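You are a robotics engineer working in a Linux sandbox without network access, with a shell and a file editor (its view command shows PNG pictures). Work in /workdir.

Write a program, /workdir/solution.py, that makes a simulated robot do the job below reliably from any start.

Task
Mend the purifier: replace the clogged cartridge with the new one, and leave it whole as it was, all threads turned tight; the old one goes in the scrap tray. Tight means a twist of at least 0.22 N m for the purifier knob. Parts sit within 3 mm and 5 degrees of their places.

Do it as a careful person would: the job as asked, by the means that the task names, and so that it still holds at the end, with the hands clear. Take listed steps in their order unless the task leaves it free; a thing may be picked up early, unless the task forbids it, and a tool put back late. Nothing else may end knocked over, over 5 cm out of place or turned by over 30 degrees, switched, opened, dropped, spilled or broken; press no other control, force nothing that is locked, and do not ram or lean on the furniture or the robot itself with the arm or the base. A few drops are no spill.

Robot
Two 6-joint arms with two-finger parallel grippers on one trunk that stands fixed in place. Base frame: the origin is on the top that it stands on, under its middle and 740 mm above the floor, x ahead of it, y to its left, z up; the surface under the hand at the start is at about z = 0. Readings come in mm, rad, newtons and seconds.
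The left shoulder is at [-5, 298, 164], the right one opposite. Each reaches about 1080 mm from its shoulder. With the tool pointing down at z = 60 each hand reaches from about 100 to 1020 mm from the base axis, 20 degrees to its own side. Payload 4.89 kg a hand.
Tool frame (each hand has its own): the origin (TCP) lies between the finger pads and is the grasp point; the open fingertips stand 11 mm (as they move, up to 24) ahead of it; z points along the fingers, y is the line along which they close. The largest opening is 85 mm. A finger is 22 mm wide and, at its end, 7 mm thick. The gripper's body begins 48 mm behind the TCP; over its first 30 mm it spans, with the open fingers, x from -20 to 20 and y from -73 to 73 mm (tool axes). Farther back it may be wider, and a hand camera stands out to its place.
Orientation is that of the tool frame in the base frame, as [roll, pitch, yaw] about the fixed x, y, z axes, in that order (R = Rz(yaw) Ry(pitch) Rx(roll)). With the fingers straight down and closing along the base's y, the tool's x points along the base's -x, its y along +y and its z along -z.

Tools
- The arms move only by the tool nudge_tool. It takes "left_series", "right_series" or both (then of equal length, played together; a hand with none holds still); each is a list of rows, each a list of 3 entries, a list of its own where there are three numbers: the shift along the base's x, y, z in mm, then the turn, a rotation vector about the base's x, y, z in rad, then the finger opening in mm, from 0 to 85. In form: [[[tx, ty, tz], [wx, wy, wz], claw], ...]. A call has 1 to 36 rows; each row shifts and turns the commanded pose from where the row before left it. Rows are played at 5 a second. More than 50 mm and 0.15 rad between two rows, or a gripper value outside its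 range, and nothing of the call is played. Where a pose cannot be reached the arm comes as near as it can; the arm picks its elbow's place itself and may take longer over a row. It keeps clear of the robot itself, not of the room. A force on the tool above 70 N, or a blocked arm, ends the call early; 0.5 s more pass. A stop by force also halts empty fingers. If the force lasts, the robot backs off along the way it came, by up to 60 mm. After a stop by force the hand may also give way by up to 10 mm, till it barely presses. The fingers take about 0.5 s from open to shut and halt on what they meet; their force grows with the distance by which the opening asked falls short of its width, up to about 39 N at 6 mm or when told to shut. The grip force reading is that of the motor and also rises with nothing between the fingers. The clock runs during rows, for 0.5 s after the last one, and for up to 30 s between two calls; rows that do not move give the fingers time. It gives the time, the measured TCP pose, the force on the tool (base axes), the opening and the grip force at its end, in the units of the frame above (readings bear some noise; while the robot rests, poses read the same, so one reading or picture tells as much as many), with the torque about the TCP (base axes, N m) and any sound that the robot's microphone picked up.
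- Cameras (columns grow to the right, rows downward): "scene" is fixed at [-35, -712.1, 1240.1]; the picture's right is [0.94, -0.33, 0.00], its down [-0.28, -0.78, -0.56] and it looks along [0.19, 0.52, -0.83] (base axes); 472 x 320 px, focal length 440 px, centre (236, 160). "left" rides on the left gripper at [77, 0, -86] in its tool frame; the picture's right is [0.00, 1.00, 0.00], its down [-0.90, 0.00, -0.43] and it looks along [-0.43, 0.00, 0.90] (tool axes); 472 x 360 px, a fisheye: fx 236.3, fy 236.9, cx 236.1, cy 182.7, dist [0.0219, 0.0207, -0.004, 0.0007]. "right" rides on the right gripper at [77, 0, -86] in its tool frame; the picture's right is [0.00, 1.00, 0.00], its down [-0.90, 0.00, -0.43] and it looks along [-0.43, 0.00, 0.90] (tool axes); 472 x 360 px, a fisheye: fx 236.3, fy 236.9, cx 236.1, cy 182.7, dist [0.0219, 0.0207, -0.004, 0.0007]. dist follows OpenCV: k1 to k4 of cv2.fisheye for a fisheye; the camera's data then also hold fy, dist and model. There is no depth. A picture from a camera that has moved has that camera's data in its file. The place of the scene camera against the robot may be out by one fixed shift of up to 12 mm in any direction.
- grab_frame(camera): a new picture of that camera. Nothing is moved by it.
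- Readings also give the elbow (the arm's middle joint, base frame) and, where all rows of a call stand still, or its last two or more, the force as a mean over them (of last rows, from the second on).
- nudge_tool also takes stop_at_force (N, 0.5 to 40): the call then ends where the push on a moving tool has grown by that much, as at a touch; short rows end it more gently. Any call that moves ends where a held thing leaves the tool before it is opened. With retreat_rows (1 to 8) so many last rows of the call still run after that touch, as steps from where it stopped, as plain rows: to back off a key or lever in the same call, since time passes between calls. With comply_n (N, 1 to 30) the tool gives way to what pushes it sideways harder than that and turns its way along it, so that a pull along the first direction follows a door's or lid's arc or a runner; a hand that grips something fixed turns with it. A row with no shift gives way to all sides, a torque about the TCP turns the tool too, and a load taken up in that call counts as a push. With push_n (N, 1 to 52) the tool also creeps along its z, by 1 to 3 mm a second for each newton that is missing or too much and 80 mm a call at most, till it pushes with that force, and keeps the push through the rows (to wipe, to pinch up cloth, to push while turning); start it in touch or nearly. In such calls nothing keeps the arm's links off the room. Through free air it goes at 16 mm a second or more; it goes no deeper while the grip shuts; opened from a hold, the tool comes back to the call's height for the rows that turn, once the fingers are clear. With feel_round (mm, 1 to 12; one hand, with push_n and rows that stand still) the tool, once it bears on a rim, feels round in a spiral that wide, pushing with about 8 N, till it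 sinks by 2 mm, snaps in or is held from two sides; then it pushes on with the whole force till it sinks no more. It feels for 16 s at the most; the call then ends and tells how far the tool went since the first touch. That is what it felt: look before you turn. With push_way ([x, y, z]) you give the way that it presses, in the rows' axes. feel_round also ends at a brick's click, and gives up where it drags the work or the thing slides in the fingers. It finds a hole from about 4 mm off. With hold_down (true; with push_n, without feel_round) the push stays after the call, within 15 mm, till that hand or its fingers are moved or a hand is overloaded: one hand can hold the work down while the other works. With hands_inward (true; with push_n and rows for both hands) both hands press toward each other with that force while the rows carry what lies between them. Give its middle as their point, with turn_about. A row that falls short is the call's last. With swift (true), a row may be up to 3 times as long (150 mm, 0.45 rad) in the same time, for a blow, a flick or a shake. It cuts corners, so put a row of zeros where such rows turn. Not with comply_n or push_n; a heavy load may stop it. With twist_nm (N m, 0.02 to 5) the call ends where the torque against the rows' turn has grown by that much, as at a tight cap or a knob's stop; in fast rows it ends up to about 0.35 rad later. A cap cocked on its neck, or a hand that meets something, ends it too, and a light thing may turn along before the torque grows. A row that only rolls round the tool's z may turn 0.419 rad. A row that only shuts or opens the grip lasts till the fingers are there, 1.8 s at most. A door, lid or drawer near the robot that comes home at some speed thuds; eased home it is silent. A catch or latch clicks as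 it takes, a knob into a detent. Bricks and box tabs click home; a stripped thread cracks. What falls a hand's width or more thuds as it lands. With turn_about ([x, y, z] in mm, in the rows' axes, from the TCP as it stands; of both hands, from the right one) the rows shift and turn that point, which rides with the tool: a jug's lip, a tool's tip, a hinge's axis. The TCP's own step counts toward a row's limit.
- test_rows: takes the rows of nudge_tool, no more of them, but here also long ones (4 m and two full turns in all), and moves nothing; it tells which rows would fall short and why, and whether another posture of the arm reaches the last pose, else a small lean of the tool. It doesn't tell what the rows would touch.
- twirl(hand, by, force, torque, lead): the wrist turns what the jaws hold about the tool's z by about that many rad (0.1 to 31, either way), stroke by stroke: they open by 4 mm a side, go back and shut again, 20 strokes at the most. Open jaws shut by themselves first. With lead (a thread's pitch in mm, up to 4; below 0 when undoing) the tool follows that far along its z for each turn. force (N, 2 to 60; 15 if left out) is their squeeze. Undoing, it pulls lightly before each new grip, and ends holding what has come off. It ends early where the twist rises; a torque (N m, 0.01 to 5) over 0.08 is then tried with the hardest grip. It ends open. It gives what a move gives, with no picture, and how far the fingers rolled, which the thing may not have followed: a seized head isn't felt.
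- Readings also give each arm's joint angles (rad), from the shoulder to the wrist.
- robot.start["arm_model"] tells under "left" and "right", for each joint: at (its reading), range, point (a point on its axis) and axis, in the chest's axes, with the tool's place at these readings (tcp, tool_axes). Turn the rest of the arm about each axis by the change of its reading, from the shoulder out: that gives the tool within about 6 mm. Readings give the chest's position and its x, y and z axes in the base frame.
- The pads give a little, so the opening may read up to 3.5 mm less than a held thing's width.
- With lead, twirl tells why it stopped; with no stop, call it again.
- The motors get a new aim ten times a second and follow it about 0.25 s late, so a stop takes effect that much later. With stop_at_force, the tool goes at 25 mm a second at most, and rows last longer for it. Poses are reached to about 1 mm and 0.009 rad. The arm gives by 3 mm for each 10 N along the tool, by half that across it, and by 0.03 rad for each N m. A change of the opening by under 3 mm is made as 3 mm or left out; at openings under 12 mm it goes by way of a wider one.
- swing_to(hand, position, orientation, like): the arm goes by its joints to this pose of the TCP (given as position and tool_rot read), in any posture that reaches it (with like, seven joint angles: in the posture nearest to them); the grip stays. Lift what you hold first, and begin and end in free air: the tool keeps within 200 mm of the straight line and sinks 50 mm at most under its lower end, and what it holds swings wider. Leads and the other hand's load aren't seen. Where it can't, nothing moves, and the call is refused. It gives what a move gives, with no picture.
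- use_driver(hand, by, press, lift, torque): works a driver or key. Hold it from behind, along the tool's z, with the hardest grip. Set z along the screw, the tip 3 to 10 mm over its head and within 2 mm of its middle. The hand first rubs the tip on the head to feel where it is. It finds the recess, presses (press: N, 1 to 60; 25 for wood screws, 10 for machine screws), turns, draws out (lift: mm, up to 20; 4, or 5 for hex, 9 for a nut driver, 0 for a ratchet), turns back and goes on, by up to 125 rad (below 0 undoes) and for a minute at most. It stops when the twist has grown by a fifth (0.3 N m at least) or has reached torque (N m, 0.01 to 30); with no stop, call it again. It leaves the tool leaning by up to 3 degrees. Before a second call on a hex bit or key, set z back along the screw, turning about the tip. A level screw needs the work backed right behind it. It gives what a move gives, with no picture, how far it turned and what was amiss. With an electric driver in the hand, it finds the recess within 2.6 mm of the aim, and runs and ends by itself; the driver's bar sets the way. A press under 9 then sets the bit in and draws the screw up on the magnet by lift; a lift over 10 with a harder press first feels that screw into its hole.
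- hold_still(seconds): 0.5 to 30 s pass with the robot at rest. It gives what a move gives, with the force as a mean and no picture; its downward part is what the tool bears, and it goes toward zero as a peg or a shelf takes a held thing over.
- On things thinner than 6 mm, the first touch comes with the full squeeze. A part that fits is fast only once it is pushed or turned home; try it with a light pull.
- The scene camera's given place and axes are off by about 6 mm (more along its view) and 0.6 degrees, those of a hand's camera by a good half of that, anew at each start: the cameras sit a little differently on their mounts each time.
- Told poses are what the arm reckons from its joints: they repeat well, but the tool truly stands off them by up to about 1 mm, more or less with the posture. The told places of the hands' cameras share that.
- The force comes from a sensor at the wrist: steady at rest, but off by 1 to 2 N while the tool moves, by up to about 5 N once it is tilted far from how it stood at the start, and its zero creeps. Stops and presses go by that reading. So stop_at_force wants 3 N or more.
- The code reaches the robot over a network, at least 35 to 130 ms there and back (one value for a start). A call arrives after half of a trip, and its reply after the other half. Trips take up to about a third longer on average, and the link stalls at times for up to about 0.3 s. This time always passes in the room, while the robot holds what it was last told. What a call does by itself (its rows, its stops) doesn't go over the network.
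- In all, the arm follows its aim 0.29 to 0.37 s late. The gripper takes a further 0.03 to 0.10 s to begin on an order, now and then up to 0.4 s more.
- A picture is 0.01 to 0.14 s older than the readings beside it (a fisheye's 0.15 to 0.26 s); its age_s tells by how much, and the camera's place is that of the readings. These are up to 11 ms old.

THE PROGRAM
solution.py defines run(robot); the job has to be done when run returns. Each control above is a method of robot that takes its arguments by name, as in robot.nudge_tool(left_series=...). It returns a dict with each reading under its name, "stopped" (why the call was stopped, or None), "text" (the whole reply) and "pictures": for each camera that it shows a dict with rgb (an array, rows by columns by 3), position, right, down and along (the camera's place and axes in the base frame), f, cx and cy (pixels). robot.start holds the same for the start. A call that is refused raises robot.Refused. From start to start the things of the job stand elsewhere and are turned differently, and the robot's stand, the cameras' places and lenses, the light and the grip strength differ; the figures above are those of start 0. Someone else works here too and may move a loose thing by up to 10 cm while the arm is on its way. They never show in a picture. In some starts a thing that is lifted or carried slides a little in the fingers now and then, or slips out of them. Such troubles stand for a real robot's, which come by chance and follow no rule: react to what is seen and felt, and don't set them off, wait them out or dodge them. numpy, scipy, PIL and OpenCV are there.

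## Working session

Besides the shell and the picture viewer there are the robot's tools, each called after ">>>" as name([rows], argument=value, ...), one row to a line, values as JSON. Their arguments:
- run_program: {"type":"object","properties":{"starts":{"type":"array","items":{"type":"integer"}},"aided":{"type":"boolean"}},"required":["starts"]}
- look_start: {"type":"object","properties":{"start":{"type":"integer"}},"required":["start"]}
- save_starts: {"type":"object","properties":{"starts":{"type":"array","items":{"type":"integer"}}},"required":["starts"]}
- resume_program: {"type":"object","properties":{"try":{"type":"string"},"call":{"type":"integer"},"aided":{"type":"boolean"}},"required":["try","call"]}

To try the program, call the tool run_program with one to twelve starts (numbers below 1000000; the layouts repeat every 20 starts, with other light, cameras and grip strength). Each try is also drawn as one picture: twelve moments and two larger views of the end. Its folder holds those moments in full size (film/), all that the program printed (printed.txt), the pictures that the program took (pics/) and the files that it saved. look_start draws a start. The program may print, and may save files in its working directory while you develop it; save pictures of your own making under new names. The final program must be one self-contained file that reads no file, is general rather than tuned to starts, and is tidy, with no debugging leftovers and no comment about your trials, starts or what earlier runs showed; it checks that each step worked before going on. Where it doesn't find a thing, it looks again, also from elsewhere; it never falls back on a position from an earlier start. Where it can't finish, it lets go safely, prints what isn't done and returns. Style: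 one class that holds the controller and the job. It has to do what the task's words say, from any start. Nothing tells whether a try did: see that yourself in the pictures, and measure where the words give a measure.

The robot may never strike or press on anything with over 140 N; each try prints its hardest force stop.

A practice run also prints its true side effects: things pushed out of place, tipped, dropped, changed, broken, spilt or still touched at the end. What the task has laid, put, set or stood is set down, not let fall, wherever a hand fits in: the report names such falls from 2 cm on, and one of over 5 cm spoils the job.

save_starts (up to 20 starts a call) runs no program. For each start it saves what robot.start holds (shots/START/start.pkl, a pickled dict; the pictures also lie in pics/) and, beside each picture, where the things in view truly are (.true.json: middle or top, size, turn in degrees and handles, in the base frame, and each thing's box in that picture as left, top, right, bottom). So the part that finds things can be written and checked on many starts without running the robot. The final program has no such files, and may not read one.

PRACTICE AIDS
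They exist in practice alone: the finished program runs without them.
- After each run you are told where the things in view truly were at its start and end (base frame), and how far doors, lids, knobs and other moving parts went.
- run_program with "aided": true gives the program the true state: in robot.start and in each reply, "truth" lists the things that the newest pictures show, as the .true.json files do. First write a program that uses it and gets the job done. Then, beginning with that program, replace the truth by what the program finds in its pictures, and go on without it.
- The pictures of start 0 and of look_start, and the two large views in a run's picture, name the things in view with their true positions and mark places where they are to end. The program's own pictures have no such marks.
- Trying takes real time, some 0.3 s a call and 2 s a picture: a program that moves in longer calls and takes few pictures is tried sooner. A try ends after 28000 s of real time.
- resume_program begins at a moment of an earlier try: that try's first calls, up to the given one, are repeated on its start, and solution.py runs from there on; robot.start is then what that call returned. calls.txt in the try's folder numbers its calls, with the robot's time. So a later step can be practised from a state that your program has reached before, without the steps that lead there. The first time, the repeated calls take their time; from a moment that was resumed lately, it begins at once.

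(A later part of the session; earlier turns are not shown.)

```bash
cd /workdir && cat dev/src/c_vision.py dev/src/e_maps.py
```

```text
    # ------------------------------------------------------------------ cameras

    def balanced(self, view):
        """A picture's colours, scaled so that the wooden top always looks the same. The camera's cast
        is taken once, from the strip of table in front of the robot; its exposure changes all the time."""
        rgb = view.lens['rgb'].astype(np.float32)
        if self.cast is None:
            strip = self.sample(rgb, self.project(view, STRIP))
            strip = strip[(strip.min(axis=1) > 30) & (strip.max(axis=1) < 250)]
            self.cast = np.float32(WOOD / WOOD[1] / np.median(strip / strip[:, 1:2], axis=0))
        glare = rgb[..., 0] >= 250
        red, green, blue = cv2.split(rgb * self.cast)
        red[glare] = np.maximum(red, WOOD[0] / WOOD[1] * green)[glare]
        wood = (blue < 0.8 * green) & (red > 1.06 * green) & (green > 0.7 * red) & (green > 60)
        if wood.mean() > 0.02:
            self.exposure = float(WOOD[1] / np.median(green[wood]))
        return self.exposure * cv2.merge([red, green, blue])

    def make_view(self, picture):
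        """A hand camera's picture with its colours sorted and the own fingers masked."""
        left, _, right = np.linalg.svd(np.column_stack([picture[k] for k in ('right', 'down', 'along')]))
        held = {self.held.name: self.held_pose()} if self.held else {}
        view = Record(lens=picture, origin=np.array(picture['position']), axes=left @ right, held=held)
        rgb = view.rgb = self.balanced(view)
        red, green, blue = cv2.split(cv2.GaussianBlur(rgb, (0, 0), 0.7))
        bright, dim = np.maximum(np.maximum(red, green), blue), np.minimum(np.minimum(red, green), blue)
        view.shade = {'blue': blue - red, 'green': np.minimum(green - red, green - blue), 'dark': -bright,
                      'olive': green - 1.4 * red}
        view.mask = {
            'blue': (blue > 1.08 * red + 12) & (blue > 1.04 * green + 5),
            'green': (red < 0.92 * green - 3) & (blue < 0.92 * green - 3) & (green - red > 0.58 * (green - blue)),
            'olive': (red < 0.98 * green - 1) & (blue < 0.85 * green - 4) & (green - red < 0.58 * (green - blue)),
            'dark': (bright < 135) & (bright - dim < np.where(bright < 100, 42, 25)),
            'red': (red > 2.1 * green + 10) & (red > 2.1 * blue + 10),
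            'white': (red > 90) & (blue > 0.72 * red) & (blue > 0.8 * green) & (red > 0.8 * blue),
            'wood': (red > 80) & (green > 0.76 * red) & (green < red) & (blue > 0.38 * red) & (blue < 0.8 * green),
        }
        rows, columns = np.indices(rgb.shape[:2])
        blind = (np.hypot(columns - picture['cx'], rows - picture['cy']) > 258).astype(np.uint8)
        position, rotation = self.tool()
        for box in self.hand_boxes(self.reading('grip_width'))[:-2]:
            pixels = self.project(view, position + self.box_points(box, 10) @ rotation.T)
            cv2.fillConvexPoly(blind, cv2.convexHull(np.round(pixels).astype(np.int32)), 1)
        view.clear = cv2.dilate(blind, np.ones((5, 5), np.uint8)) == 0
        return view

    def camera(self, view, change=np.zeros(6)):
        """The camera's place and axes, with the correction of its mount."""
        mount = self.mount + change
        return view.origin + view.axes @ mount[:3], view.axes @ self.turn(mount[3:])

    @staticmethod
    def distortion(lens, angle):
        return 1 + sum(k * angle ** (2 * i + 2) for i, k in enumerate(lens['dist']))

    def project(self, view, points, change=np.zeros(6)):
        origin, axes = self.camera(view, change)
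        local, lens = (points - origin) @ axes, view.lens
        off = np.hypot(local[..., 0], local[..., 1]) + 1e-9
        angle = np.minimum(np.arctan2(off, local[..., 2]), 1.6)
        scale = angle * self.distortion(lens, angle) / off
        return local[..., :2] * scale[..., None] * [lens['f'], lens['fy']] + [lens['cx'], lens['cy']]

    def unproject(self, view, pixels, height):
        """Where the rays through these pixels meet a level plane."""
        origin, axes = self.camera(view)
        lens = view.lens
        flat = (pixels - np.array([lens['cx'], lens['cy']])) / [lens['f'], lens['fy']]
        off = angle = np.linalg.norm(flat, axis=-1, keepdims=True) + 1e-9
        for _ in range(6):
            angle = off / self.distortion(lens, angle)
        rays = np.concatenate([flat / off * np.sin(angle), np.cos(angle)], axis=-1) @ axes.T
        return origin + rays * (height - origin[2]) / np.minimum(rays[..., 2:], -0.05)

    @staticmethod
    def sample(image, pixels):
        pixels = np.asarray(pixels, np.float32)
        grid = pixels.reshape(-1, 1, 2) if pixels.ndim == 2 else pixels
        values = cv2.remap(image.astype(np.float32, copy=False), grid, None, cv2.INTER_LINEAR)
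        return values.reshape(pixels.shape[:-1] + image.shape[2:])

    # ------------------------------------------------------------------ outlines of the parts

    @staticmethod
    def pierces(origin, points, middle, axis, radius, half):
        """Whether the lines of sight to these points pass through a cylinder."""
        start, rays = origin - middle, points - origin
        rise = rays @ axis + 1e-9
        ends = np.sort((np.array([[-half], [half]]) - start @ axis) / rise, axis=0)
        first, last = np.maximum(ends[0], 0), np.minimum(ends[1], 1)
        start, rays = start - (start @ axis) * axis, rays - rise[:, None] * axis
        nearest = np.clip(-(rays @ start) / (np.sum(rays ** 2, axis=1) + 1e-9), first, last)
        return (first < last) & (np.linalg.norm(start + nearest[:, None] * rays, axis=1) < radius)

    def outline(self, view, name, pose):
        """The points of a part's outline in a view, their pixels and normals, and which are in sight."""
        part, origin = PARTS[name], self.camera(view)[0]
        ring = self.ring(pose.axis, 48)
        sight = (pose.middle - origin) / np.linalg.norm(pose.middle - origin)
        plane = self.ring(sight, 4)[:2].T
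        points, normals = [], []
        for shape in part.shapes:
            corners = np.vstack([pose.middle + height * pose.axis + radius * ring for height, radius in shape])
            flat = (corners - origin) @ plane / np.maximum((corners - origin) @ sight, 1)[:, None]
            hull = corners[cv2.convexHull((1000 * flat).astype(np.float32), returnPoints=False)[:, 0]]
            loop = np.vstack([hull, hull[:1]])
            way = np.r_[0, np.cumsum(np.linalg.norm(np.diff(self.project(view, loop), axis=0), axis=1))]
            stops = np.linspace(0, way[-1], 72, endpoint=False)
            loop = np.column_stack([np.interp(stops, way, loop[:, i]) for i in range(3)])
            pixels = self.project(view, loop)
            normal = (np.roll(pixels, -1, axis=0) - np.roll(pixels, 1, axis=0))[:, ::-1] * [1, -1]
            normal *= np.sign(np.sum(normal * (pixels - pixels.mean(axis=0))))
            points.append(loop)
            normals.append(normal / (np.linalg.norm(normal, axis=1, keepdims=True) + 1e-9))
        points, normals = np.vstack(points), np.vstack(normals)
        seen = self.in_sight(view, name, pose, points)
        return Record(points=points[seen], pixels=self.project(view, points[seen]), normals=normals[seen], share=seen.mean())

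    def solids(self, name, poses):
        """The purifier's foot and the parts other than this one, as cylinders (middle, axis, radius, half length)."""
        solids = [(other.middle, other.axis, PARTS[key].radius + 1, PARTS[key].height / 2 - 1)
                  for key, other in poses.items()
                  if key != name and not (name == HOUSING and PARTS[key].core and self.on_rod(other))]
        if self.centre is not None:
            solids += [(self.centre + 12 * Z, Z, 62, 11), (self.centre + 28 * Z, Z, 37, 9)]
        return solids

    def in_sight(self, view, name, pose, points):
        """Which points of a part are hidden neither by the fingers, the purifier nor any part."""
        solids = self.solids(name, {**self.poses, **view.held})
        if PARTS[name].core:
            solids.append((pose.middle, pose.axis, PARTS[name].radius - 1.5, PARTS[name].core))
        seen = self.sample(view.clear, self.project(view, points)) > 0.99
        for solid in solids:
            seen &= ~self.pierces(self.camera(view)[0], points, *solid)
        return seen

    def filled(self, view, name, pose):
        """The share of a part's coloured shapes that shows the colour, of what is in sight.
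        It is nil for a lying cartridge that would have bare table between its caps."""
        core = pose.middle + np.linspace(-0.6, 0.6, 6)[:, None] * PARTS[name].core * pose.axis
        bare, clear = (self.sample(mask, self.project(view, core)).sum() for mask in (view.mask['wood'] & view.clear, view.clear))
        if PARTS[name].core and abs(pose.axis[2]) < 0.5 and bare > 0.6 * clear:
            return 0.0
        ring = self.ring(pose.axis, 12)
        points = np.vstack([pose.middle + height * pose.axis + 0.72 * PARTS[name].radius * ring
                            for shape in PARTS[name].shapes for height in np.linspace(shape[0][0], shape[-1][0], 5)[1:-1]])
        seen = self.in_sight(view, name, pose, points)
        return self.sample(view.mask[PARTS[name].colour], self.project(view, points))[seen].sum() / max(seen.sum(), 1)

    def edges(self, view, name, outline, reach):
        """How far out along each normal the part's colour ends in the picture, and whether it does."""
        colour = PARTS[name].colour
        steps = np.arange(-reach - 1.5, reach + 1.6, 0.5)
        lines = outline.pixels[:, None] + steps[:, None] * outline.normals[:, None]
        shade = self.sample(view.shade[colour], lines)
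        inside = self.sample(view.mask[colour], lines)
        fall = shade[:, :-4] - shade[:, 4:]
        backed = np.maximum(inside[:, :-4], inside[:, 1:-3]) > 0.3
        merit = np.where(backed, 1.0, 0.35) * fall * np.exp(-0.5 * (steps[2:-2] / reach) ** 2)
        best, index = np.clip(merit.argmax(axis=1), 1, fall.shape[1] - 2), np.arange(len(fall))
        before, peak, after = (fall[index, best + i] for i in (-1, 0, 1))
        fine = np.clip(0.25 * (after - before) / np.maximum(2 * peak - before - after, 1e-3), -0.5, 0.5)
        return steps[2:-2][best] + fine, peak > 9

    def agreement(self, view, name, pose):
        """The share of the visible outline that the picture bears out, and the share that is visible."""
        outline = self.outline(view, name, pose)
        if len(outline.points) < 12:
            return 0.0, 0.0
        offset, found = self.edges(view, name, outline, 3)
        inside, outside = (self.sample(view.mask[PARTS[name].colour], outline.pixels + step * outline.normals) for step in (-1.5, 3))
        return np.mean((found & (np.abs(offset) < 1.5)) * (0.6 + 0.4 * inside) - 0.7 * outside), outline.share

    def fit(self, views, name, pose, shifts, tilts=(), mount=(), reaches=(10, 6, 4, 2.5, 2.5)):
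        """Fit a part's pose to the views. Each of shifts, tilts and mount lists the ways in which
        the middle, the axis and the camera's mount are free, scaled to how far they may be off."""
        ways = np.array([np.r_[way, np.zeros(9)] for way in shifts] + [np.r_[STILL, way, np.zeros(6)] for way in tilts]
                        + [np.r_[np.zeros(6), way] for way in mount])
        total = np.zeros(len(ways))
        for reach in reaches:
            system, error = np.eye(len(ways)), -total
            for view in views:
                outline = self.outline(view, name, pose)
                if len(outline.points) < 12:
                    continue
                offset, found = self.edges(view, name, outline, reach)
                slopes = []
                for way in 1e-3 * ways:
                    moved = outline.points + way[:3] + np.cross(way[3:6], outline.points - pose.middle)
                    slopes.append(1e3 * np.sum((self.project(view, moved, way[6:]) - outline.pixels) * outline.normals, axis=1))
                slopes = np.array(slopes)
                weight = found / (1 + (offset / (0.35 * reach)) ** 2)
                system += (slopes * weight) @ slopes.T
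                error = error + (slopes * weight) @ offset
            step = np.linalg.solve(system, error)
            total += step
            change = step @ ways
            pose = Record(middle=pose.middle + change[:3], axis=self.turn(change[3:6]) @ pose.axis)
            self.mount = self.mount + change[6:]
        return pose

    # ------------------------------------------------------------------ maps of the table

    def top_view(self, views, colour, *heights):
        """Where any of the views, looking down steeply enough, shows a colour on all of these level planes."""
        def shows(view, height):
            pixels = self.project(view, np.dstack([GRID, np.full(GRID.shape[:2], height)]))
            steep = self.apart(GRID, view.origin) < 1.8 * (view.origin[2] - height)
            return steep * self.sample(view.mask[colour] & view.clear, pixels)
        return np.max([np.min([shows(view, height) for height in heights], axis=0) for view in views], axis=0)

    def match(self, picture, boxes, angles):
        """The place and turn at which rectangles (low corner, high corner, weight) best fit a top view."""
        steps = np.arange(-56, 57) * CELL
        offsets = np.stack(np.meshgrid(steps, steps, indexing='ij'), axis=-1)
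        best = Record(score=-np.inf)
        for angle in angles:
            axes = self.turn(angle * Z)[:2, :2]
            areas = [(np.all((offsets @ axes > low) & (offsets @ axes < high), axis=-1), weight) for low, high, weight in boxes]
            scores = cv2.filter2D(picture, -1, sum(weight * area / area.sum() for area, weight in areas))
            if scores.max() > best.score:
                best = Record(score=scores.max(), place=GRID.reshape(-1, 2)[scores.argmax()], axes=axes)
        return best

    def find_tray(self, views):
        red = self.top_view(views, 'red', TRAY.floor, TRAY.rim) - self.top_view(views, 'wood', TRAY.rim / 2)
        tray = self.match(red, [(-TRAY.half, TRAY.half, 1)], np.radians(np.arange(0, 180, 6)))
        self.tray = tray if tray.score > 0.4 else None

    def track_tray(self, view):
        """Find the tray anew where it is not known, or where bare table shows in its place."""
        if not self.tray or self.top_view([view], 'wood', TRAY.rim / 2)[self.in_tray(GRID, 12)].mean() > 0.06:
            self.find_tray([view])

    def count(self, views, colour, points):
        """In how many of the views each of these points shows a colour."""
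        return sum(self.sample(view.mask[colour] & view.clear, self.project(view, points)) for view in views)

    def find_leaflet(self, views):
        """The leaflet faces the robot and leans back. Its foot is where bare table gives way to paper,
        and its sides are where the paper ends on that slope."""
        paper = (self.top_view(views, 'white', 0) - self.top_view(views, 'wood', 0)) * (GRID[..., 0] < FARTHEST)
        half = LEAFLET.half
        leaflet = self.match(paper, [((0, -half), (30, half), 1), ((-30, -half), (0, half), -1)], np.radians(np.arange(-36, 37, 2)))
        if leaflet.score > 0.9:
            height, along = np.meshgrid([10.0, 30, 50, 70], np.arange(-2 * half, 2 * half + 1, CELL))
            face = np.dstack([leaflet.place + np.dstack([height * LEAFLET.depth / LEAFLET.height, along]) @ leaflet.axes.T, height])
            paper = np.sum(self.count(views, 'white', face) - self.count(views, 'wood', face), axis=1)
            middle = np.convolve(paper, np.ones(int(2 * half / CELL)), 'same').argmax()
            self.leaflet = Record(place=leaflet.place + along[middle, 0] * leaflet.axes[:, 1], axes=leaflet.axes)

    def find_spout(self, views):
        """The spout rises from the white block that stands out from the purifier's foot."""
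        def white(angle):
            return self.count(views, 'white', self.centre + 22 * Z + np.arange(72, 96, 4)[:, None] * self.level(angle)).sum()
        self.spout = max(np.radians(np.arange(0, 360, 3)),
                         key=lambda angle: white(angle - 0.06) + white(angle + 0.06) - white(angle - 0.4) - white(angle + 0.4))

    def in_tray(self, place, margin=0):
        return bool(self.tray) and np.all(np.abs((place[..., :2] - self.tray.place) @ self.tray.axes) < TRAY.half - margin, axis=-1)

    def is_open(self, place):
        """Whether a part could be here, rather than in the robot's feet or behind the pictures on the leaflet."""
        if self.leaflet:
            depth, along = (place[:2] - self.leaflet.place) @ self.leaflet.axes
            if depth > 0 and abs(along) < LEAFLET.half + 0.6 * depth:
                return False
        feet = np.array([MAST[0][:2], *self.bases.values()])
        return self.apart(feet, place).min() > 75 and self.apart(place, self.centre) < 600

    def columns(self, without):
        """What stands on the table, the leaflet apart, as upright columns (x, y, radius, top), without one part.
        If that part is on the rod, the rod and all else on it are left out with it."""
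        bare = without in self.poses and self.on_rod(self.poses[without])
        columns = list(MAST)
        for hand, base in self.bases.items():
            columns.append((*base, 80, 230))
            if hand != self.hand:
                angle = SIDES[hand] * (self.state[f'{hand}_joint angles'][0] + np.pi / 2)
                columns.append((*(base + 140 * self.level(-angle)[:2]), 85, 900))
        if self.spout is not None:
            axes = self.turn(self.spout * Z)[:2, :2]
            columns += [(*(self.centre[:2] + axes @ (x, y)), radius, top) for x, y, radius, top in PURIFIER if x or y or not bare]
        if self.tray:
            rim = [corner * TRAY.half for along in np.linspace(-1, 1, 26) for side in (-1, 1)
                   for corner in (np.array([along, side]), np.array([side, along]))]
            columns += [(*(self.tray.place + self.tray.axes @ point), 3, TRAY.rim) for point in rim]
        for name, pose in self.poses.items():
            part, lean = PARTS[name], np.hypot(*pose.axis[:2])
            if name != without and not (bare and self.on_rod(pose)):
                reach = max(part.height / 2 - 0.7 * part.radius * lean, 0)
                for x, y, z in pose.middle + np.linspace(-reach, reach, 7)[:, None] * pose.axis:
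                    columns.append((x, y, part.radius, z + part.radius * lean))
        return columns

    def terrain(self, margin, without=None):
        """The height of what stands on each cell, with a margin round it."""
        heights = np.zeros(GRID.shape[:2], np.float32)
        for x, y, radius, top in sorted(self.columns(without), key=lambda column: column[3]):
            row, column = np.round(16 * ([x, y] - GRID[0, 0]) / CELL).astype(int)
            cv2.circle(heights, (int(column), int(row)), int(16 * (radius + margin) / CELL), float(top + margin), -1, shift=4)
        if self.leaflet:
            depth, along = np.moveaxis((GRID - self.leaflet.place) @ self.leaflet.axes, -1, 0)
            under = (np.abs(along) < LEAFLET.half + margin) & (depth < LEAFLET.depth + margin)
            heights = np.maximum(heights, under * (depth + 2 * margin) * LEAFLET.height / LEAFLET.depth)
        return heights

    @staticmethod
    def lookup(grid, points):
        cells = np.clip(np.round((points[..., :2] - GRID[0, 0]) / CELL).astype(int), 0, np.array(grid.shape) - 1)
        return grid[cells[..., 0], cells[..., 1]]

    @staticmethod
    def room(free):
        """How far each cell is from the nearest that is not free."""
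        return CELL * cv2.distanceTransform(free.astype(np.uint8), cv2.DIST_L2, 5)

    def free_spots(self, name):
        """Patches of bare table, near the purifier, with room round them for the hand; the best come first."""
        terrain = self.terrain(0)
        bare = cv2.morphologyEx(self.table.astype(np.uint8), cv2.MORPH_CLOSE, np.ones((3, 3), np.uint8)) > 0
        margin = self.room(bare & (terrain == 0)) - PARTS[name].radius
        merit = np.minimum(margin, 55) + 0.6 * np.minimum(self.room(terrain < 60), 115) - 0.15 * self.apart(GRID, self.centre)
        out = self.apart(GRID, self.bases[self.hand])
        left = (margin > 10) & (out > 280) & (out < 780) & (GRID[..., 0] > 120)
        while left.any():
            spot = GRID[left][merit[left].argmax()]
            left &= self.apart(GRID, spot) > 50
            yield spot

    def tray_spots(self):
        return [self.tray.place + self.tray.axes @ shift for shift in ((0, 0), (24, 0), (-24, 0), (0, 18), (0, -18))]
```

```bash
cd /workdir && cat dev/src/d_finding.py; cat dev/hook.py dev/x_drop.py dev/off.py
```

```text
    # ------------------------------------------------------------------ finding the parts

    def look(self):
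        """Take a picture once the hand is at rest."""
        self.pause(1)
        return self.make_view(self.robot.grab_frame(camera=self.hand)['pictures'][self.hand])

    def seated(self, name):
        return Record(middle=self.centre + PARTS[name].seat * Z, axis=Z)

    def on_rod(self, pose):
        return self.apart(pose.middle, self.centre) < 8 and pose.axis[2] > 0.95

    def floor(self, place):
        """The height of what a part rests on at a place."""
        return FOOT.top if self.apart(place, self.centre) < FOOT.radius else TRAY.floor * self.in_tray(place)

    @staticmethod
    def depth(name, axis):
        """How far a part reaches below its middle."""
        return PARTS[name].height / 2 * abs(axis[2]) + PARTS[name].radius * np.hypot(*axis[:2])

    def refine(self, views, name, pose):
        """Fit a pose within the freedom that its way of resting leaves."""
        if self.on_rod(pose):
            return self.fit(views, name, pose, [0.5 * X, 0.5 * Y, 8 * Z])
        if abs(pose.axis[2]) > 0.99:
            return self.fit(views, name, pose, [20 * X, 20 * Y])
        reach = PARTS[name].height / 2
        propped = (self.apart(pose.middle, self.centre) < FOOT.radius + reach
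                   or self.in_tray(pose.middle, -reach) and not self.in_tray(pose.middle, reach))
        play = 8 if propped else 1
        return self.fit(views, name, pose, [20 * X, 20 * Y, play * Z], [0.4 * Z, 0.03 * play * np.cross(pose.axis, Z)])

    @staticmethod
    def patches(view, colour, least):
        """The middles of the patches of a colour that have at least so many pixels, and of their thick parts."""
        depth = cv2.distanceTransform((view.mask[colour] & view.clear).astype(np.uint8), cv2.DIST_L2, 5)
        found = []
        for level in (0, 4, 8, 14):
            _, _, sizes, middles = cv2.connectedComponentsWithStats((depth > level).astype(np.uint8))
            found += [middle for middle in middles[1:][sizes[1:, cv2.CC_STAT_AREA] >= (5 if level else least)]
                      if all(np.linalg.norm(middle - other) > 6 + level for other in found)]
        return found

    def guesses(self, view, name):
        """Poses that could account for the patches of a part's colour in a view."""
        part = PARTS[name]
        cap = part.core and part.core + 4
        ways = [(Z, up) for up in ((cap,) if cap else np.array([0, 0.15, 0.3]) * part.height)]
        ways += [(self.level(angle), cap) for angle in np.arange(16) * np.pi / 8]
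        poses = [Record(middle=self.seated(name).middle + lift * Z, axis=Z) for lift in (0, 11)]
        for pixel in self.patches(view, part.colour, 25):
            for (axis, along), floor in product(ways, (0, TRAY.floor, FOOT.top)):
                middle = self.unproject(view, pixel, floor + self.depth(name, axis) + along * axis[2]) - along * axis
                if abs(self.floor(middle) - floor) < 1:
                    poses.append(Record(middle=middle, axis=axis))
        return [pose for pose in poses if self.is_open(pose.middle) and self.filled(view, name, pose) > 0.2]

    def merit(self, view, name, pose):
        """How well a view bears out a pose, from 0 to 1; None where too little of the part is in sight."""
        score, share = self.agreement(view, name, pose)
        return score * min(1.0, 1.4 * self.filled(view, name, pose)) * (0.8 + 0.2 * share) if share > 0.4 else None

    def is_possible(self, name, pose):
        """Whether a part could rest like this: not sunk into the table or another thing, nor in the air."""
        part = PARTS[name]
        if self.on_rod(pose):
            return -4 < pose.middle[2] - part.seat < 25
        inner = np.vstack([pose.middle + (part.radius - 6) * self.ring(pose.axis, 8) + end * (part.height / 2 - 5) * pose.axis
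                           for end in (-1, 0, 1)])
        overlaps = any(self.pierces(pose.middle, inner, *solid).any() for solid in self.solids(name, self.poses))
        gap = pose.middle[2] - self.depth(name, pose.axis) - self.floor(pose.middle)
        return self.is_open(pose.middle) and not overlaps and -8 < gap < 35

    def hole_contrast(self, view, name, pose):
        """The brightness of the middle of the end that faces the camera, against that round it;
        None where that end is not seen well enough."""
        origin, ring = self.camera(view)[0], self.ring(pose.axis, 8)
        face = pose.middle + np.sign((origin - pose.middle) @ pose.axis) * PARTS[name].height / 2 * pose.axis
        facing = (origin - face) @ (face - pose.middle) / (PARTS[name].height / 2)
        if 330 * facing < np.sum((origin - face) ** 2) or not self.in_sight(view, name, pose, face + 10 * ring).all():
            return None
        light, spots = cv2.GaussianBlur(view.rgb.max(axis=2), (0, 0), 1.2), face + np.vstack([STILL, 2 * ring, 4 * ring])
        around = np.sort(self.sample(light, self.project(view, spots[:, None] + 7 * ring)))[:, 1]
        return np.min(self.sample(light, self.project(view, spots)) / around)

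    def right_way_up(self, view, name, pose):
        """Turn a pose end for end where the hole in one end of the part shows that it lies the other way."""
        contrast = self.hole_contrast(view, name, pose) if PARTS[name].holed and not self.on_rod(pose) else None
        if contrast is None:
            return pose
        toward = np.sign((self.camera(view)[0] - pose.middle) @ pose.axis)
        sign = toward * PARTS[name].holed * (1 if contrast < 0.7 else -1)
        return self.refine([view], name, Record(middle=pose.middle, axis=sign * pose.axis))

    def detect(self, views, name, least=0.3):
        """The pose of a part that the views bear out best, if they show the part. One that lies is
        taken to have toppled with its top away from where it last was."""
        best = None
        for guess in [guess for view in views[-3:] for guess in self.guesses(view, name)]:
            pose = self.refine(views, name, guess)
            merits = [merit for view in views if (merit := self.merit(view, name, pose)) is not None]
            merit = np.mean(merits or [0]) - 0.15 * (pose.axis[2] < 0.95)
            if merit > least and self.is_possible(name, pose):
                best, least = pose, merit
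        if best and best.axis[2] < 0.5 and (best.middle - self.last_places.get(name, best.middle))[:2] @ best.axis[:2] < 0:
            best.axis = -best.axis
        return best

    def coarseness(self, view, place):
        """How far along the table one pixel of a view reaches at a place."""
        sight = self.camera(view)[0] - place
        return sight @ sight / (view.lens['f'] * max(sight[2], 1))

    def track(self, view, name):
        """Bring a part's pose up to date, as far as the view is sharp enough; tell whether it shows the part."""
        known = self.poses.get(name)
        pose = known and self.refine([view], name, known)
        merit = self.merit(view, name, pose) if pose else 0
        if merit is None:
            return False
        if merit < 0.35 or not self.is_possible(name, pose):
            pose = self.detect([view], name, 0.5 if known else 0.3)
        if not pose:
            return False
        coarseness = self.coarseness(view, pose.middle)
        if not known and coarseness > 3.5:
            return False
        if not known or coarseness < 1.5 or self.apart(known.middle, pose.middle) > 5 * coarseness:
            self.poses[name] = self.right_way_up(view, name, pose)
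            self.last_places[name] = pose.middle - 50 * self.poses[name].axis
        return True

    def observe(self):
        """Look, and follow up all that may have moved. Gives the names of the loose parts in sight."""
        view = self.look()
        if self.held:
            self.track_held(view)
        self.track_tray(view)
        self.table |= self.top_view([view], 'wood', 0) > 0.5
        return [name for name in PARTS if not (self.held and self.held.name == name) and self.track(view, name)]

    def grasp(self, name, pose, stance):
        """How a part lies in the tool frame once the fingers, which centre it, have closed."""
        rotation = self.orientation(stance)
        middle, axis = (pose.middle - stance[:3]) @ rotation * [1, 0, 1], pose.axis @ rotation * [1, 0, 1]
        return Record(name=name, middle=middle, axis=axis / np.linalg.norm(axis))

    def carried(self, held, stance):
        """The pose of a part that is held so, in a stance."""
        rotation = self.orientation(stance)
        return Record(middle=stance[:3] + rotation @ held.middle, axis=rotation @ held.axis)

    def held_pose(self):
        return self.carried(self.held, self.stance())

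    def track_held(self, view):
        """See whether the held part has slid in the fingers."""
        name, known = self.held.name, self.held_pose()
        poses = [self.fit([view], name, Record(middle=known.middle - slide * Z, axis=known.axis),
                          [0.7 * X, 0.7 * Y, 2 * Z], [0.03 * self.tool()[1][:, 1]])
                 for slide in (0, 4, 9, 15, 22) if slide < 0.55 * self.depth(name, known.axis)]
        self.held = self.grasp(name, max(poses, key=lambda pose: self.agreement(view, name, pose)[0]), self.stance())

    def lookouts(self, first):
        """Stances high over the table from which to search, beginning with those near a place.
        They stay over the height of the leaflet until it is known where that stands."""
        places = np.array([(x, y) for x in (220, 430) for y in (-330, -110, 110, 330)])
        places = np.vstack([first[:2], places[self.apart(places, first) > 60]])
        terrain, points = self.terrain(20), self.hand_points(85)
        for swing, place in product((0, 1.6, -1.6), places[np.argsort(self.apart(places, first))]):
            stances = (np.r_[place, height, self.heading(place) + swing, 0] for height in (340, 280, 220)[:3 if self.leaflet else 1])
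            yield from islice((stance for stance in stances if self.has_room(terrain, stance, points, 0)), 1)

    def search(self, name):
        """Look from one lookout after another until a part is seen. Until the hand has got hold of
        something, a new search goes on with the same round."""
        self.round = self.round or self.lookouts(self.stance())
        for stance in self.round:
            self.travel(stance)
            if name in self.observe():
                return
        raise LookupError(f'the {name} is nowhere to be seen')

    def locate(self, name):
        if name not in self.poses:
            self.search(name)
        return self.poses[name]

    def find_purifier(self):
        """Find the purifier by its housing. Views from all round give its axis and the camera's mount."""
        views, sightings = [], []
        for stance in self.lookouts(np.array([220.0, -110.0])):
            self.travel(stance)
            views.append(self.look())
            for pixel in self.patches(views[-1], 'blue', 150):
                guess = Record(middle=self.unproject(views[-1], pixel, PARTS[HOUSING].seat), axis=Z)
                pose = self.fit(views[-1:], HOUSING, guess, [20 * X, 20 * Y])
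                if (self.merit(views[-1], HOUSING, pose) or 0) > 0.4:
                    sightings.append(pose)
            votes = [sum(self.apart(one.middle, other.middle) < 15 for other in sightings) for one in sightings]
            if len(views) >= 5 and max(votes, default=0) > 1:
                break
        else:
            raise LookupError('the purifier is nowhere to be seen')
        pose = sightings[np.argmax(votes)]
        self.centre = pose.middle * [1, 1, 0]
        self.poses = {name: self.seated(name) for name in (KNOB, HOUSING, OLD)}
        for height, swing in ((340, 1.6), (210, 1.6), (210, -1.6), (340, -1.6), (340, 0), (210, 0)):
            self.travel(np.r_[self.centre[:2], height, self.heading(self.centre) + swing, 0])
            views.append(self.look())
        for _ in range(2):
            pose = self.fit(views[-6:], HOUSING, pose, [20 * X, 20 * Y], mount=np.diag([4, 4, 4, 0.008, 0.008, 0.008]))
            self.centre = pose.middle * [1, 1, 0]
            self.poses = {name: self.seated(name) for name in (KNOB, HOUSING, OLD)}
        return views



# ---------------------------------------------------------------------- development logging
import pickle, time, copy, traceback
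np.set_printoptions(precision=1, suppress=True, linewidth=200)
import builtins
DEV = open('dev.txt', 'w')
def print(*a):
    t = ' '.join(str(x) for x in a)
    DEV.write(t + '\n'); DEV.flush()
    if not t.startswith((' ', '==', 'survey', 'tray', 'leaflet')): builtins.print(t[:200])
NAMES = {'purifier knob': KNOB, 'purifier housing': HOUSING, 'clogged cartridge': OLD, 'new cartridge': NEW}


class Spy:
    def __init__(s, robot):
        s.r = robot; s.start = robot.start; s.Refused = robot.Refused; s.n = 0; s.truth = None; s.job = None; s.hook = None

    def __getattr__(s, name):
        f = getattr(s.r, name)

        def g(**k):
            if s.hook: k = s.hook(name, k) or k
            rep = f(**k); s.n += 1
            if name == 'grab_frame':
                s.truth = rep.get('truth'); s.pic = rep['pictures'][k['camera']]
            elif name != 'test_rows':
                h = s.job.hand
                opts = {a: b for a, b in k.items() if 'series' not in a and a != 'hand'}
                if opts or rep['stopped']:
                    print('   #%d t%.0f' % (s.n, rep['time']), name, opts, np.array(rep[h + '_position']), 'F', rep[h + '_contact_force'], 'T', rep[h + '_ft_torque'][2], 'w', rep[h + '_grip_width'], rep.get('fingers rolled', ''), '|', (rep['stopped'] or '').split(';')[0].replace('the force on the tool changed by as much as was asked','touch'))
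                for line in rep['text'].split('\n'):
                    if 'sound' in line or 'heard' in line or 'short' in line: print('   #%d' % s.n, line)
            return rep
        return g


def true_pose(truth, name):
    for t in truth or []:
        if NAMES.get(t['name']) == name: return t


class DevJob(PurifierJob):
    def __init__(s, robot):
        spy = Spy(robot); spy.job = s; s.log = []
        super().__init__(spy)

    def look(s):
        v = super().look()
        s.log.append(dict(n=s.robot.n, pic=s.robot.pic, truth=s.robot.truth, state={k: x for k, x in s.state.items() if k not in ('pictures', 'text', 'arm_model', 'truth')},
                          job=copy.deepcopy({k: getattr(s, k) for k in ('hand', 'bases', 'mount', 'centre', 'spout', 'tray', 'leaflet', 'held', 'poses')})))
        s.view = v
        return v

    def report(s, view, name, pose, tag):
        t = true_pose(s.robot.truth, name)
        a = s.agreement(view, name, pose)
        txt = '%s %s %s ax %s agr %.2f/%.2f fill %.2f' % (tag, name, pose.middle, np.round(pose.axis * 100).astype(int), a[0], a[1], s.filled(view, name, pose))
        if t: txt += ' | err %s tilt %s' % (pose.middle - t['centre'], t['tilt'])
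        if t and tag.startswith('HELD'): txt += ' true in hand %s' % ((t['centre'] - s.tool()[0]) @ s.tool()[1])
        if PARTS[name].holed and not s.on_rod(pose) and not tag.startswith('HELD'):
            c = s.hole_contrast(view, name, pose)
            if c is not None: txt += ' hole %.2f' % c
        print('     ' + txt)

    def observe(s):
        before = dict(s.poses); tray = s.tray
        seen = super().observe(); view = s.view
        print('   #%d look %d t%.0f at' % (s.robot.n, len(s.log) - 1, s.state['time']), s.stance(), 'w', s.reading('grip_width'))
        if s.tray is not tray: print('     TRAY', s.tray and (s.tray.place, round(float(s.tray.score), 2)), [t.get('top', t.get('centre')) for t in s.robot.truth or [] if 'tray' in t['name']])
        if s.held:
            s.report(view, s.held.name, s.held_pose(), 'HELD %s' % s.held.middle)
        for n in PARTS:
            t = true_pose(s.robot.truth, n)
            if n in seen:
                p = s.poses[n]
                moved = n not in before or np.linalg.norm(before[n].middle - p.middle) > 5 or before[n].axis @ p.axis < 0.95
                if moved or s.apart(p.middle, s.stance()) < 40 or (t and np.linalg.norm(p.middle - t['centre']) > 5): s.report(view, n, p, 'NEWPOSE' if moved else 'seen')
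            elif t and not (s.held and s.held.name == n) and (n not in s.poses or np.linalg.norm(s.poses[n].middle - t['centre']) > 8):
                print('     MISSED', n, t['centre'], t['tilt'])
        return seen

    def survey(s):
        super().survey()
        print('survey: centre', s.centre, 'mount', s.mount * [1, 1, 1, 1e3, 1e3, 1e3], 'spout', np.degrees(s.spout), 'new', s.poses[NEW].middle)
        for n in ('tray', 'leaflet'):
            r = getattr(s, n)
            print(n, r and (r.place, round(float(np.degrees(np.arctan2(r.axes[1, 0], r.axes[0, 0]))))))
        return True

    def choose_grip(s, name):
        n = s.robot.n; t = time.process_time()
        r = super().choose_grip(name)
        print('   grip', name, r and (np.round(r.stance[:3]).tolist(), np.round(r.stance[3:], 2).tolist(), r.opening), 'tests', s.robot.n - n, 'cpu %.1f' % (time.process_time() - t))
        return r

    def shove(s, name, stance, push):
        print('SHOVE', name, stance, push[:2])
        return super().shove(name, stance, push)

    def set_down(s, release):
        print('   release', s.held.name, np.round(release.stance[:3]), np.round(release.stance[3:], 2).tolist(), 'axis', release.pose.axis)
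        return super().set_down(release)

    def follow(s, *a, **k):
        try:
            return super().follow(*a, **k)
        except RuntimeError as e:
            if 'did not get' in str(e): print('   TEXT', s.state['text'].replace('\n', ' | ')[:900], 'goal', a[0][-1])
            raise

    def attempt(s, step, *a):
        print('== STEP', step.__name__, *a, 't', s.state['time'])
        return super().attempt(step, *a)


SETUP = None


def run(robot):
    job = DevJob(robot)
    t = time.process_time()
    if SETUP: SETUP(job)
    try:
        job.run()
    finally:
        print('cpu', round(time.process_time() - t, 1), 'time', job.state['time'], 'calls', job.robot.n)
        pickle.dump(job.log, open('log.pkl', 'wb'))


def SETUP(job):
    """drop each part once at a random row of a carry"""
    seed = int(abs(job.robot.start['pictures']['left']['position'][0]) * 1000 + abs(job.robot.start['pictures']['scene']['position'][1]) * 10) + SEED
    rng = np.random.default_rng(seed)
    left = {n: rng.integers(1, 45) for n in PARTS if rng.random() < RATE}
    print('   planned drops', left)

    def hook(name, k):
        if name != 'nudge_tool' or not job.held or job.held.name not in left or len(k) > 1: return
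        rows = k['left_series']
        for i, r in enumerate(rows[:30]):
            if np.linalg.norm(r[0]) > 3:
                left[job.held.name] -= 1
                if left[job.held.name] <= 0:
                    del left[job.held.name]
                    w = min(job.reading('grip_width') + 10, 85)
                    print('FORCED DROP', job.held.name, 'at', job.tool()[0] + np.sum([r[0] for r in rows[:i + 1]], axis=0))
                    z = [[0, 0, 0], [0, 0, 0]]
                    return {'left_series': rows[:i] + [r[:2] + [w] for r in rows[i:i + 2]] + [z + [w], z + [w], z + [0.0], z + [0.0]]}
    job.robot.hook = hook


SEED, RATE = 1, 0.6
import sys,pickle,glob,copy,numpy as np,cv2
from PIL import Image
np.set_printoptions(precision=2,suppress=True,linewidth=200)
src=''.join(open(f).read() for f in sorted(glob.glob('/workdir/dev/src/[a-y]_*.py')))
exec(compile(src,'src','exec'))
NAMES = {'purifier knob': KNOB, 'purifier housing': HOUSING, 'clogged cartridge': OLD, 'new cartridge': NEW}
ST0=pickle.load(open('/workdir/shots/0/start.pkl','rb'))
def load(run):
    r,_,st=str(run).partition('.')
    L=pickle.load(open(glob.glob(f'/workdir/runs/{int(r):03d}_start{st or "*"}/log.pkl')[0],'rb'))
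    cast=job(L[0])[0].cast
    for e in L: e['job']['cast']=cast
    return L
def runs(*rs): return [f'{r}.'+d.split('start')[1].split('/')[0] for r in rs for d in sorted(glob.glob(f'/workdir/runs/{r:03d}_*/log.pkl'))]
def job(e):
    j=PurifierJob(Record(start=ST0)); j.state=e['state']
    for k,v in copy.deepcopy(e['job']).items(): setattr(j,k,v)
    return j, j.make_view(e['pic'])
def truth(e): return {NAMES.get(t['name'],t['name']):t for t in e['truth'] or []}
def draw(j,v,items,s=2,crop=None,text=None):
    im=np.clip(v.rgb,0,255).astype(np.uint8); im=cv2.resize(im,None,fx=s,fy=s,interpolation=cv2.INTER_CUBIC)
    for n,p in items:
        o=j.outline(v,n,p)
        for u in o.pixels[::1 if s>1 else 3]: cv2.circle(im,tuple(int(c) for c in np.round((u+.5)*s-.5)),1 if s>1 else 0,(255,0,255),-1)
    if crop: im=im[int(crop[1]*s):int(crop[3]*s),int(crop[0]*s):int(crop[2]*s)].copy()
    if text: cv2.putText(im,text,(4,16),0,0.55,(0,255,255),2)
    return im
def sheet(ims,cols,out='/tmp/m.png'):
    H=max(i.shape[0] for i in ims);W=max(i.shape[1] for i in ims)
    M=np.zeros((H*((len(ims)+cols-1)//cols),W*cols,3),np.uint8)
    for k,i in enumerate(ims): M[k//cols*H:k//cols*H+i.shape[0],k%cols*W:k%cols*W+i.shape[1]]=i
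    Image.fromarray(M).save(out)
def show(run,idx,cols=4,s=1,crop=None):
    L=load(run); ims=[]
    for i in idx:
        if i>=len(L): break
        j,v=job(L[i]); items=list(j.poses.items())+([(j.held.name,j.held_pose())] if j.held else [])
        ims.append(draw(j,v,items,s,crop,f'{run}:{i}'))
    sheet(ims,cols)
def diag(run,i,n,s=4,half=70,pose=None):
    e=load(run)[i]; j,v=job(e); t=truth(e).get(n)
    p=pose or (j.held_pose() if j.held and j.held.name==n else j.refine([v],n,Record(middle=np.array(t['centre'],float),axis=Z)))
    o=j.outline(v,n,p); off,f=j.edges(v,n,o,3)
    c=j.project(v,p.middle); x0,y0=[int(np.clip(a-half,0,m-2*half)) for a,m in zip(c,(472,360))]
    im=cv2.resize(np.clip(v.rgb,0,255).astype(np.uint8),None,fx=s,fy=s,interpolation=cv2.INTER_CUBIC)
    m=cv2.resize(v.mask[PARTS[n].colour].astype(np.uint8),None,fx=s,fy=s,interpolation=cv2.INTER_NEAREST)
    cv2.drawContours(im,cv2.findContours(m,cv2.RETR_LIST,cv2.CHAIN_APPROX_NONE)[0],-1,(255,255,0),1)
    for u,a,b in zip(o.pixels,off,f): cv2.circle(im,tuple(int(c) for c in np.round((u+.5)*s-.5)),2,(0,255,0) if b and abs(a)<1.5 else (255,0,0),-1)
    im=im[y0*s:(y0+2*half)*s,x0*s:(x0+2*half)*s].copy()
    a=j.agreement(v,n,p); cv2.putText(im,f'{run}:{i} a{a[0]:.2f} s{a[1]:.2f} f{j.filled(v,n,p):.2f}',(4,16),0,0.55,(0,255,255),2)
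    return im
if __name__=='__main__':
    show(sys.argv[1],eval(sys.argv[2]),*[eval(a) for a in sys.argv[3:]])
def full(run,i):
    """the job at look i with its table map, can_reach stubbed"""
    L=load(run); j,v=job(L[i]); j.can_reach=lambda s: True
    for e in L[:i+1]:
        k,w=job(e); j.table|=k.top_view([w],'wood',0)>.5
    return j,v
```

```bash
cd /workdir && grep -n "TEXT\|Setback\|release\|grip \|STEP\|FORCED" runs/024_start49/dev.txt | cut -c1-700 | tail -22; cat dev/ed.py; cat dev/explib.py
```

```text
73:Setback: the arm did not get where it was sent (it fell short).
75:   TEXT time: 411.6 | left_position: [265.6, 346.8, 115.7] | left_tool_rot: [3.142, 0.29, 1.25] | left_contact_force: [0.7, -0.1, -0.3] | left_ft_torque: [-0.01, 0.11, -0.05] | left_grip_width: 61.7 | left_gripper_force: 0.1 | left_joint angles: [-0.597, -0.759, 0.0, 2.592, 1.6, 1.396, -2.51] | left_elbow: [-178.0, 250.0, 473.0] | left hand out of reach, approached as far as the arm can: row 1 (row 1: the arm would meet the robot's body; short by 14.0 mm and 0.0 rad) | right_position: [103.6, -182.9, 699.5] | right_tool_rot: [3.14, -0.004, -2.34] | right_contact_force: [0.1, -0.3, -0.2] | right_ft_torque: [0.05, 0.01, -0.02] | right_grip_width: 85.1 | right_gripper_force: 0.1 | right_join
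76:Setback: the arm did not get where it was sent (it fell short).
78:   TEXT time: 413.9 | left_position: [265.6, 346.8, 115.7] | left_tool_rot: [3.142, 0.29, 1.25] | left_contact_force: [0.6, -0.5, 0.0] | left_ft_torque: [0.07, 0.11, -0.05] | left_grip_width: 61.7 | left_gripper_force: 0.0 | left_joint angles: [-0.597, -0.759, 0.0, 2.592, 1.6, 1.396, -2.51] | left_elbow: [-178.0, 250.0, 473.0] | left hand out of reach, approached as far as the arm can: row 1 (row 1: the arm would meet the robot's body; short by 14.0 mm and 0.0 rad) | right_position: [103.6, -182.9, 699.5] | right_tool_rot: [3.14, -0.004, -2.34] | right_contact_force: [0.1, -0.4, -0.3] | right_ft_torque: [0.05, 0.02, -0.02] | right_grip_width: 85.1 | right_gripper_force: 0.1 | right_joint 
79:Setback: the arm did not get where it was sent (it fell short).
81:   TEXT time: 416.3 | left_position: [265.6, 346.8, 115.7] | left_tool_rot: [3.142, 0.29, 1.25] | left_contact_force: [0.3, -0.3, 0.0] | left_ft_torque: [0.04, 0.06, -0.03] | left_grip_width: 61.7 | left_gripper_force: 0.1 | left_joint angles: [-0.597, -0.759, 0.0, 2.592, 1.6, 1.396, -2.51] | left_elbow: [-178.0, 250.0, 473.0] | left hand out of reach, approached as far as the arm can: row 1 (row 1: the arm would meet the robot's body; short by 14.0 mm and 0.0 rad) | right_position: [103.6, -182.9, 699.5] | right_tool_rot: [3.14, -0.004, -2.34] | right_contact_force: [0.2, -0.2, -0.2] | right_ft_torque: [0.04, 0.04, -0.02] | right_grip_width: 85.1 | right_gripper_force: 0.1 | right_joint 
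82:Setback: the arm did not get where it was sent (it fell short).
84:   TEXT time: 418.6 | left_position: [265.5, 346.8, 115.7] | left_tool_rot: [3.142, 0.29, 1.25] | left_contact_force: [0.8, -0.1, 0.2] | left_ft_torque: [0.01, 0.12, -0.05] | left_grip_width: 61.7 | left_gripper_force: 0.1 | left_joint angles: [-0.597, -0.759, 0.0, 2.592, 1.6, 1.396, -2.51] | left_elbow: [-178.0, 250.0, 473.0] | left hand out of reach, approached as far as the arm can: row 1 (row 1: the arm would meet the robot's body; short by 14.0 mm and 0.0 rad) | right_position: [103.6, -182.9, 699.5] | right_tool_rot: [3.14, -0.004, -2.34] | right_contact_force: [0.1, -0.4, -0.2] | right_ft_torque: [0.07, 0.03, -0.02] | right_grip_width: 85.1 | right_gripper_force: 0.1 | right_joint 
85:Setback: the arm did not get where it was sent (it fell short).
87:   TEXT time: 420.9 | left_position: [265.6, 346.8, 115.7] | left_tool_rot: [3.142, 0.29, 1.25] | left_contact_force: [0.6, -0.4, -0.1] | left_ft_torque: [0.03, 0.09, -0.04] | left_grip_width: 61.7 | left_gripper_force: 0.1 | left_joint angles: [-0.597, -0.759, 0.0, 2.592, 1.6, 1.396, -2.51] | left_elbow: [-178.0, 250.0, 473.0] | left hand out of reach, approached as far as the arm can: row 1 (row 1: the arm would meet the robot's body; short by 14.0 mm and 0.0 rad) | right_position: [103.6, -182.9, 699.5] | right_tool_rot: [3.14, -0.004, -2.34] | right_contact_force: [0.0, -0.3, -0.1] | right_ft_torque: [0.05, -0.01, -0.02] | right_grip_width: 85.1 | right_gripper_force: 0.1 | right_join
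88:Setback: the arm did not get where it was sent (it fell short).
90:   TEXT time: 423.3 | left_position: [265.6, 346.8, 115.7] | left_tool_rot: [3.142, 0.29, 1.25] | left_contact_force: [0.2, 0.0, 0.1] | left_ft_torque: [-0.02, 0.03, -0.02] | left_grip_width: 61.7 | left_gripper_force: 0.0 | left_joint angles: [-0.597, -0.759, 0.0, 2.592, 1.6, 1.396, -2.51] | left_elbow: [-178.0, 250.0, 473.0] | left hand out of reach, approached as far as the arm can: row 1 (row 1: the arm would meet the robot's body; short by 14.0 mm and 0.0 rad) | right_position: [103.6, -182.9, 699.5] | right_tool_rot: [3.14, -0.004, -2.34] | right_contact_force: [0.1, -0.3, -0.1] | right_ft_torque: [0.05, 0.02, -0.02] | right_grip_width: 85.1 | right_gripper_force: 0.1 | right_joint 
91:Setback: the arm did not get where it was sent (it fell short).
93:   TEXT time: 425.6 | left_position: [265.6, 346.8, 115.7] | left_tool_rot: [3.142, 0.29, 1.25] | left_contact_force: [0.5, -0.5, -0.2] | left_ft_torque: [0.04, 0.08, -0.04] | left_grip_width: 61.7 | left_gripper_force: 0.0 | left_joint angles: [-0.597, -0.759, 0.0, 2.592, 1.6, 1.396, -2.51] | left_elbow: [-178.0, 250.0, 473.0] | left hand out of reach, approached as far as the arm can: row 1 (row 1: the arm would meet the robot's body; short by 14.0 mm and 0.0 rad) | right_position: [103.6, -182.9, 699.5] | right_tool_rot: [3.14, -0.004, -2.34] | right_contact_force: [0.1, -0.3, -0.3] | right_ft_torque: [0.04, 0.01, -0.02] | right_grip_width: 85.1 | right_gripper_force: 0.0 | right_joint
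94:Setback: the arm did not get where it was sent (it fell short).
96:   TEXT time: 427.9 | left_position: [265.6, 346.8, 115.7] | left_tool_rot: [3.142, 0.29, 1.25] | left_contact_force: [0.3, -0.4, 0.0] | left_ft_torque: [0.04, 0.06, -0.03] | left_grip_width: 61.7 | left_gripper_force: 0.0 | left_joint angles: [-0.597, -0.759, 0.0, 2.592, 1.6, 1.396, -2.51] | left_elbow: [-178.0, 250.0, 473.0] | left hand out of reach, approached as far as the arm can: row 1 (row 1: the arm would meet the robot's body; short by 14.0 mm and 0.0 rad) | right_position: [103.6, -182.9, 699.5] | right_tool_rot: [3.14, -0.004, -2.34] | right_contact_force: [0.0, -0.4, -0.2] | right_ft_torque: [0.06, 0.0, -0.02] | right_grip_width: 85.1 | right_gripper_force: 0.0 | right_joint a
97:Setback: the arm did not get where it was sent (it fell short).
99:   TEXT time: 430.3 | left_position: [265.5, 346.8, 115.7] | left_tool_rot: [3.142, 0.29, 1.25] | left_contact_force: [0.7, -0.1, 0.3] | left_ft_torque: [0.01, 0.11, -0.04] | left_grip_width: 61.7 | left_gripper_force: 0.1 | left_joint angles: [-0.597, -0.759, 0.0, 2.592, 1.6, 1.396, -2.51] | left_elbow: [-178.0, 250.0, 473.0] | left hand out of reach, approached as far as the arm can: row 1 (row 1: the arm would meet the robot's body; short by 14.0 mm and 0.0 rad) | right_position: [103.6, -182.9, 699.5] | right_tool_rot: [3.14, -0.004, -2.34] | right_contact_force: [0.1, -0.1, 0.0] | right_ft_torque: [0.02, 0.01, -0.02] | right_grip_width: 85.1 | right_gripper_force: 0.1 | right_joint a
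100:Setback: the arm did not get where it was sent (it fell short).
102:   TEXT time: 432.6 | left_position: [265.5, 346.8, 115.7] | left_tool_rot: [3.142, 0.29, 1.25] | left_contact_force: [0.5, -0.1, 0.0] | left_ft_torque: [-0.01, 0.09, -0.03] | left_grip_width: 61.7 | left_gripper_force: 0.0 | left_joint angles: [-0.597, -0.759, 0.0, 2.592, 1.6, 1.396, -2.51] | left_elbow: [-178.0, 250.0, 473.0] | left hand out of reach, approached as far as the arm can: row 1 (row 1: the arm would meet the robot's body; short by 14.0 mm and 0.0 rad) | right_position: [103.6, -182.9, 699.5] | right_tool_rot: [3.14, -0.004, -2.34] | right_contact_force: [0.0, -0.4, -0.2] | right_ft_torque: [0.06, 0.0, -0.02] | right_grip_width: 85.1 | right_gripper_force: 0.0 | right_joint
104:   TEXT time: 434.9 | left_position: [265.6, 346.8, 115.7] | left_tool_rot: [3.142, 0.29, 1.25] | left_contact_force: [0.7, -0.3, 0.0] | left_ft_torque: [0.03, 0.11, -0.05] | left_grip_width: 61.7 | left_gripper_force: 0.1 | left_joint angles: [-0.597, -0.759, 0.0, 2.592, 1.6, 1.396, -2.51] | left_elbow: [-178.0, 250.0, 473.0] | left hand out of reach, approached as far as the arm can: row 1 (row 1: the arm would meet the robot's body; short by 14.0 mm and 0.0 rad) | right_position: [103.6, -182.9, 699.5] | right_tool_rot: [3.14, -0.004, -2.34] | right_contact_force: [0.0, -0.2, -0.3] | right_ft_torque: [0.03, 0.0, -0.02] | right_grip_width: 85.1 | right_gripper_force: 0.0 | right_joint 
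106:   TEXT time: 437.2 | left_position: [265.6, 346.8, 115.7] | left_tool_rot: [3.142, 0.29, 1.25] | left_contact_force: [0.7, -0.1, -0.1] | left_ft_torque: [0.0, 0.12, -0.05] | left_grip_width: 61.7 | left_gripper_force: 0.0 | left_joint angles: [-0.597, -0.759, 0.0, 2.592, 1.6, 1.396, -2.51] | left_elbow: [-178.0, 250.0, 473.0] | left hand out of reach, approached as far as the arm can: row 1 (row 1: the arm would meet the robot's body; short by 14.0 mm and 0.0 rad) | right_position: [103.6, -182.9, 699.5] | right_tool_rot: [3.14, -0.004, -2.34] | right_contact_force: [0.0, -0.3, -0.1] | right_ft_torque: [0.05, 0.0, -0.02] | right_grip_width: 85.1 | right_gripper_force: 0.0 | right_joint 
def sub(name, old, new, count=1):
    import glob
    path = glob.glob(f'/workdir/dev/src/{name}_*.py')[0] if len(name) == 1 else name
    s = open(path).read(); assert old in s, (path, old[:70]); open(path, 'w').write(s.replace(old, new, count))
def between(name, start, end, new):
    import glob
    path = glob.glob(f'/workdir/dev/src/{name}_*.py')[0] if len(name) == 1 else name
    s = open(path).read(); i = s.index(start); j = s.index(end, i + 1) if end else len(s); open(path, 'w').write(s[:i] + new + s[j:])
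import numpy as np, pickle, time
from scipy.spatial.transform import Rotation as Rot
def down(yaw):
    return Rot.from_euler('z',yaw)*Rot.from_euler('xyz',[np.pi,0,np.pi])
class X:
    def __init__(s,robot):
        s.r=robot; s.st=robot.start; s.claw={'left':85.,'right':85.}; s.n=0; s.log=[]
    def upd(s,rep,show=False):
        if 'left_position' in rep: s.st=rep
        if show: print(rep['text'])
        return rep
    def pose(s,h):
        return np.array(s.st[h+'_position'],float),Rot.from_euler('xyz',s.st[h+'_tool_rot'])
    def rows(s,h,p,R=None,step=40,claw=None):
        p0,R0=s.pose(h)
        d=np.array(p,float)-p0; w=(R*R0.inv()).as_rotvec() if R is not None else np.zeros(3)
        n=int(max(1,np.ceil(np.linalg.norm(d)/step),np.ceil(np.linalg.norm(w)/0.14)))
        if claw is not None: s.claw[h]=claw
        return [[list(map(float,d/n)),list(map(float,w/n)),s.claw[h]] for _ in range(n)]
    def nudge(s,h,rows,show=False,**k):
        return s.upd(s.r.nudge_tool(**{h+'_series':rows},**k),show)
    def go(s,h,p,R=None,step=40,claw=None,show=False,fine=0,**k):
        rows=s.rows(h,p,R,step,claw)
        while rows:
            rep=s.nudge(h,rows[:36],show,**k); rows=rows[36:]
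            if rep['stopped']: break
        for _ in range(fine):
            rep=s.nudge(h,s.rows(h,p,R),show)
        s.brief(h,'go %s'%np.round(p,1))
        return rep
    def brief(s,h,t=''):
        st=s.st
        print(t,'t',st['time'],st[h+'_position'],st[h+'_tool_rot'],'F',st[h+'_contact_force'],'T',st[h+'_ft_torque'],'w',st[h+'_grip_width'],st[h+'_gripper_force'],st['stopped'])
    def grip(s,h,w,n=2,show=False):
        s.claw[h]=w
        rep=s.nudge(h,[[[0,0,0],[0,0,0],w]]*n,show); s.brief(h,'grip %s'%w); return rep
    def pic(s,c,tag=''):
        rep=s.r.grab_frame(camera=c)
        s.log.append(dict(tag=tag,cam=c,pic=rep['pictures'][c],truth=rep.get('truth'),st={k:v for k,v in s.st.items() if k not in('pictures','text')}))
        pickle.dump(s.log,open('log.pkl','wb'))
        return rep
```

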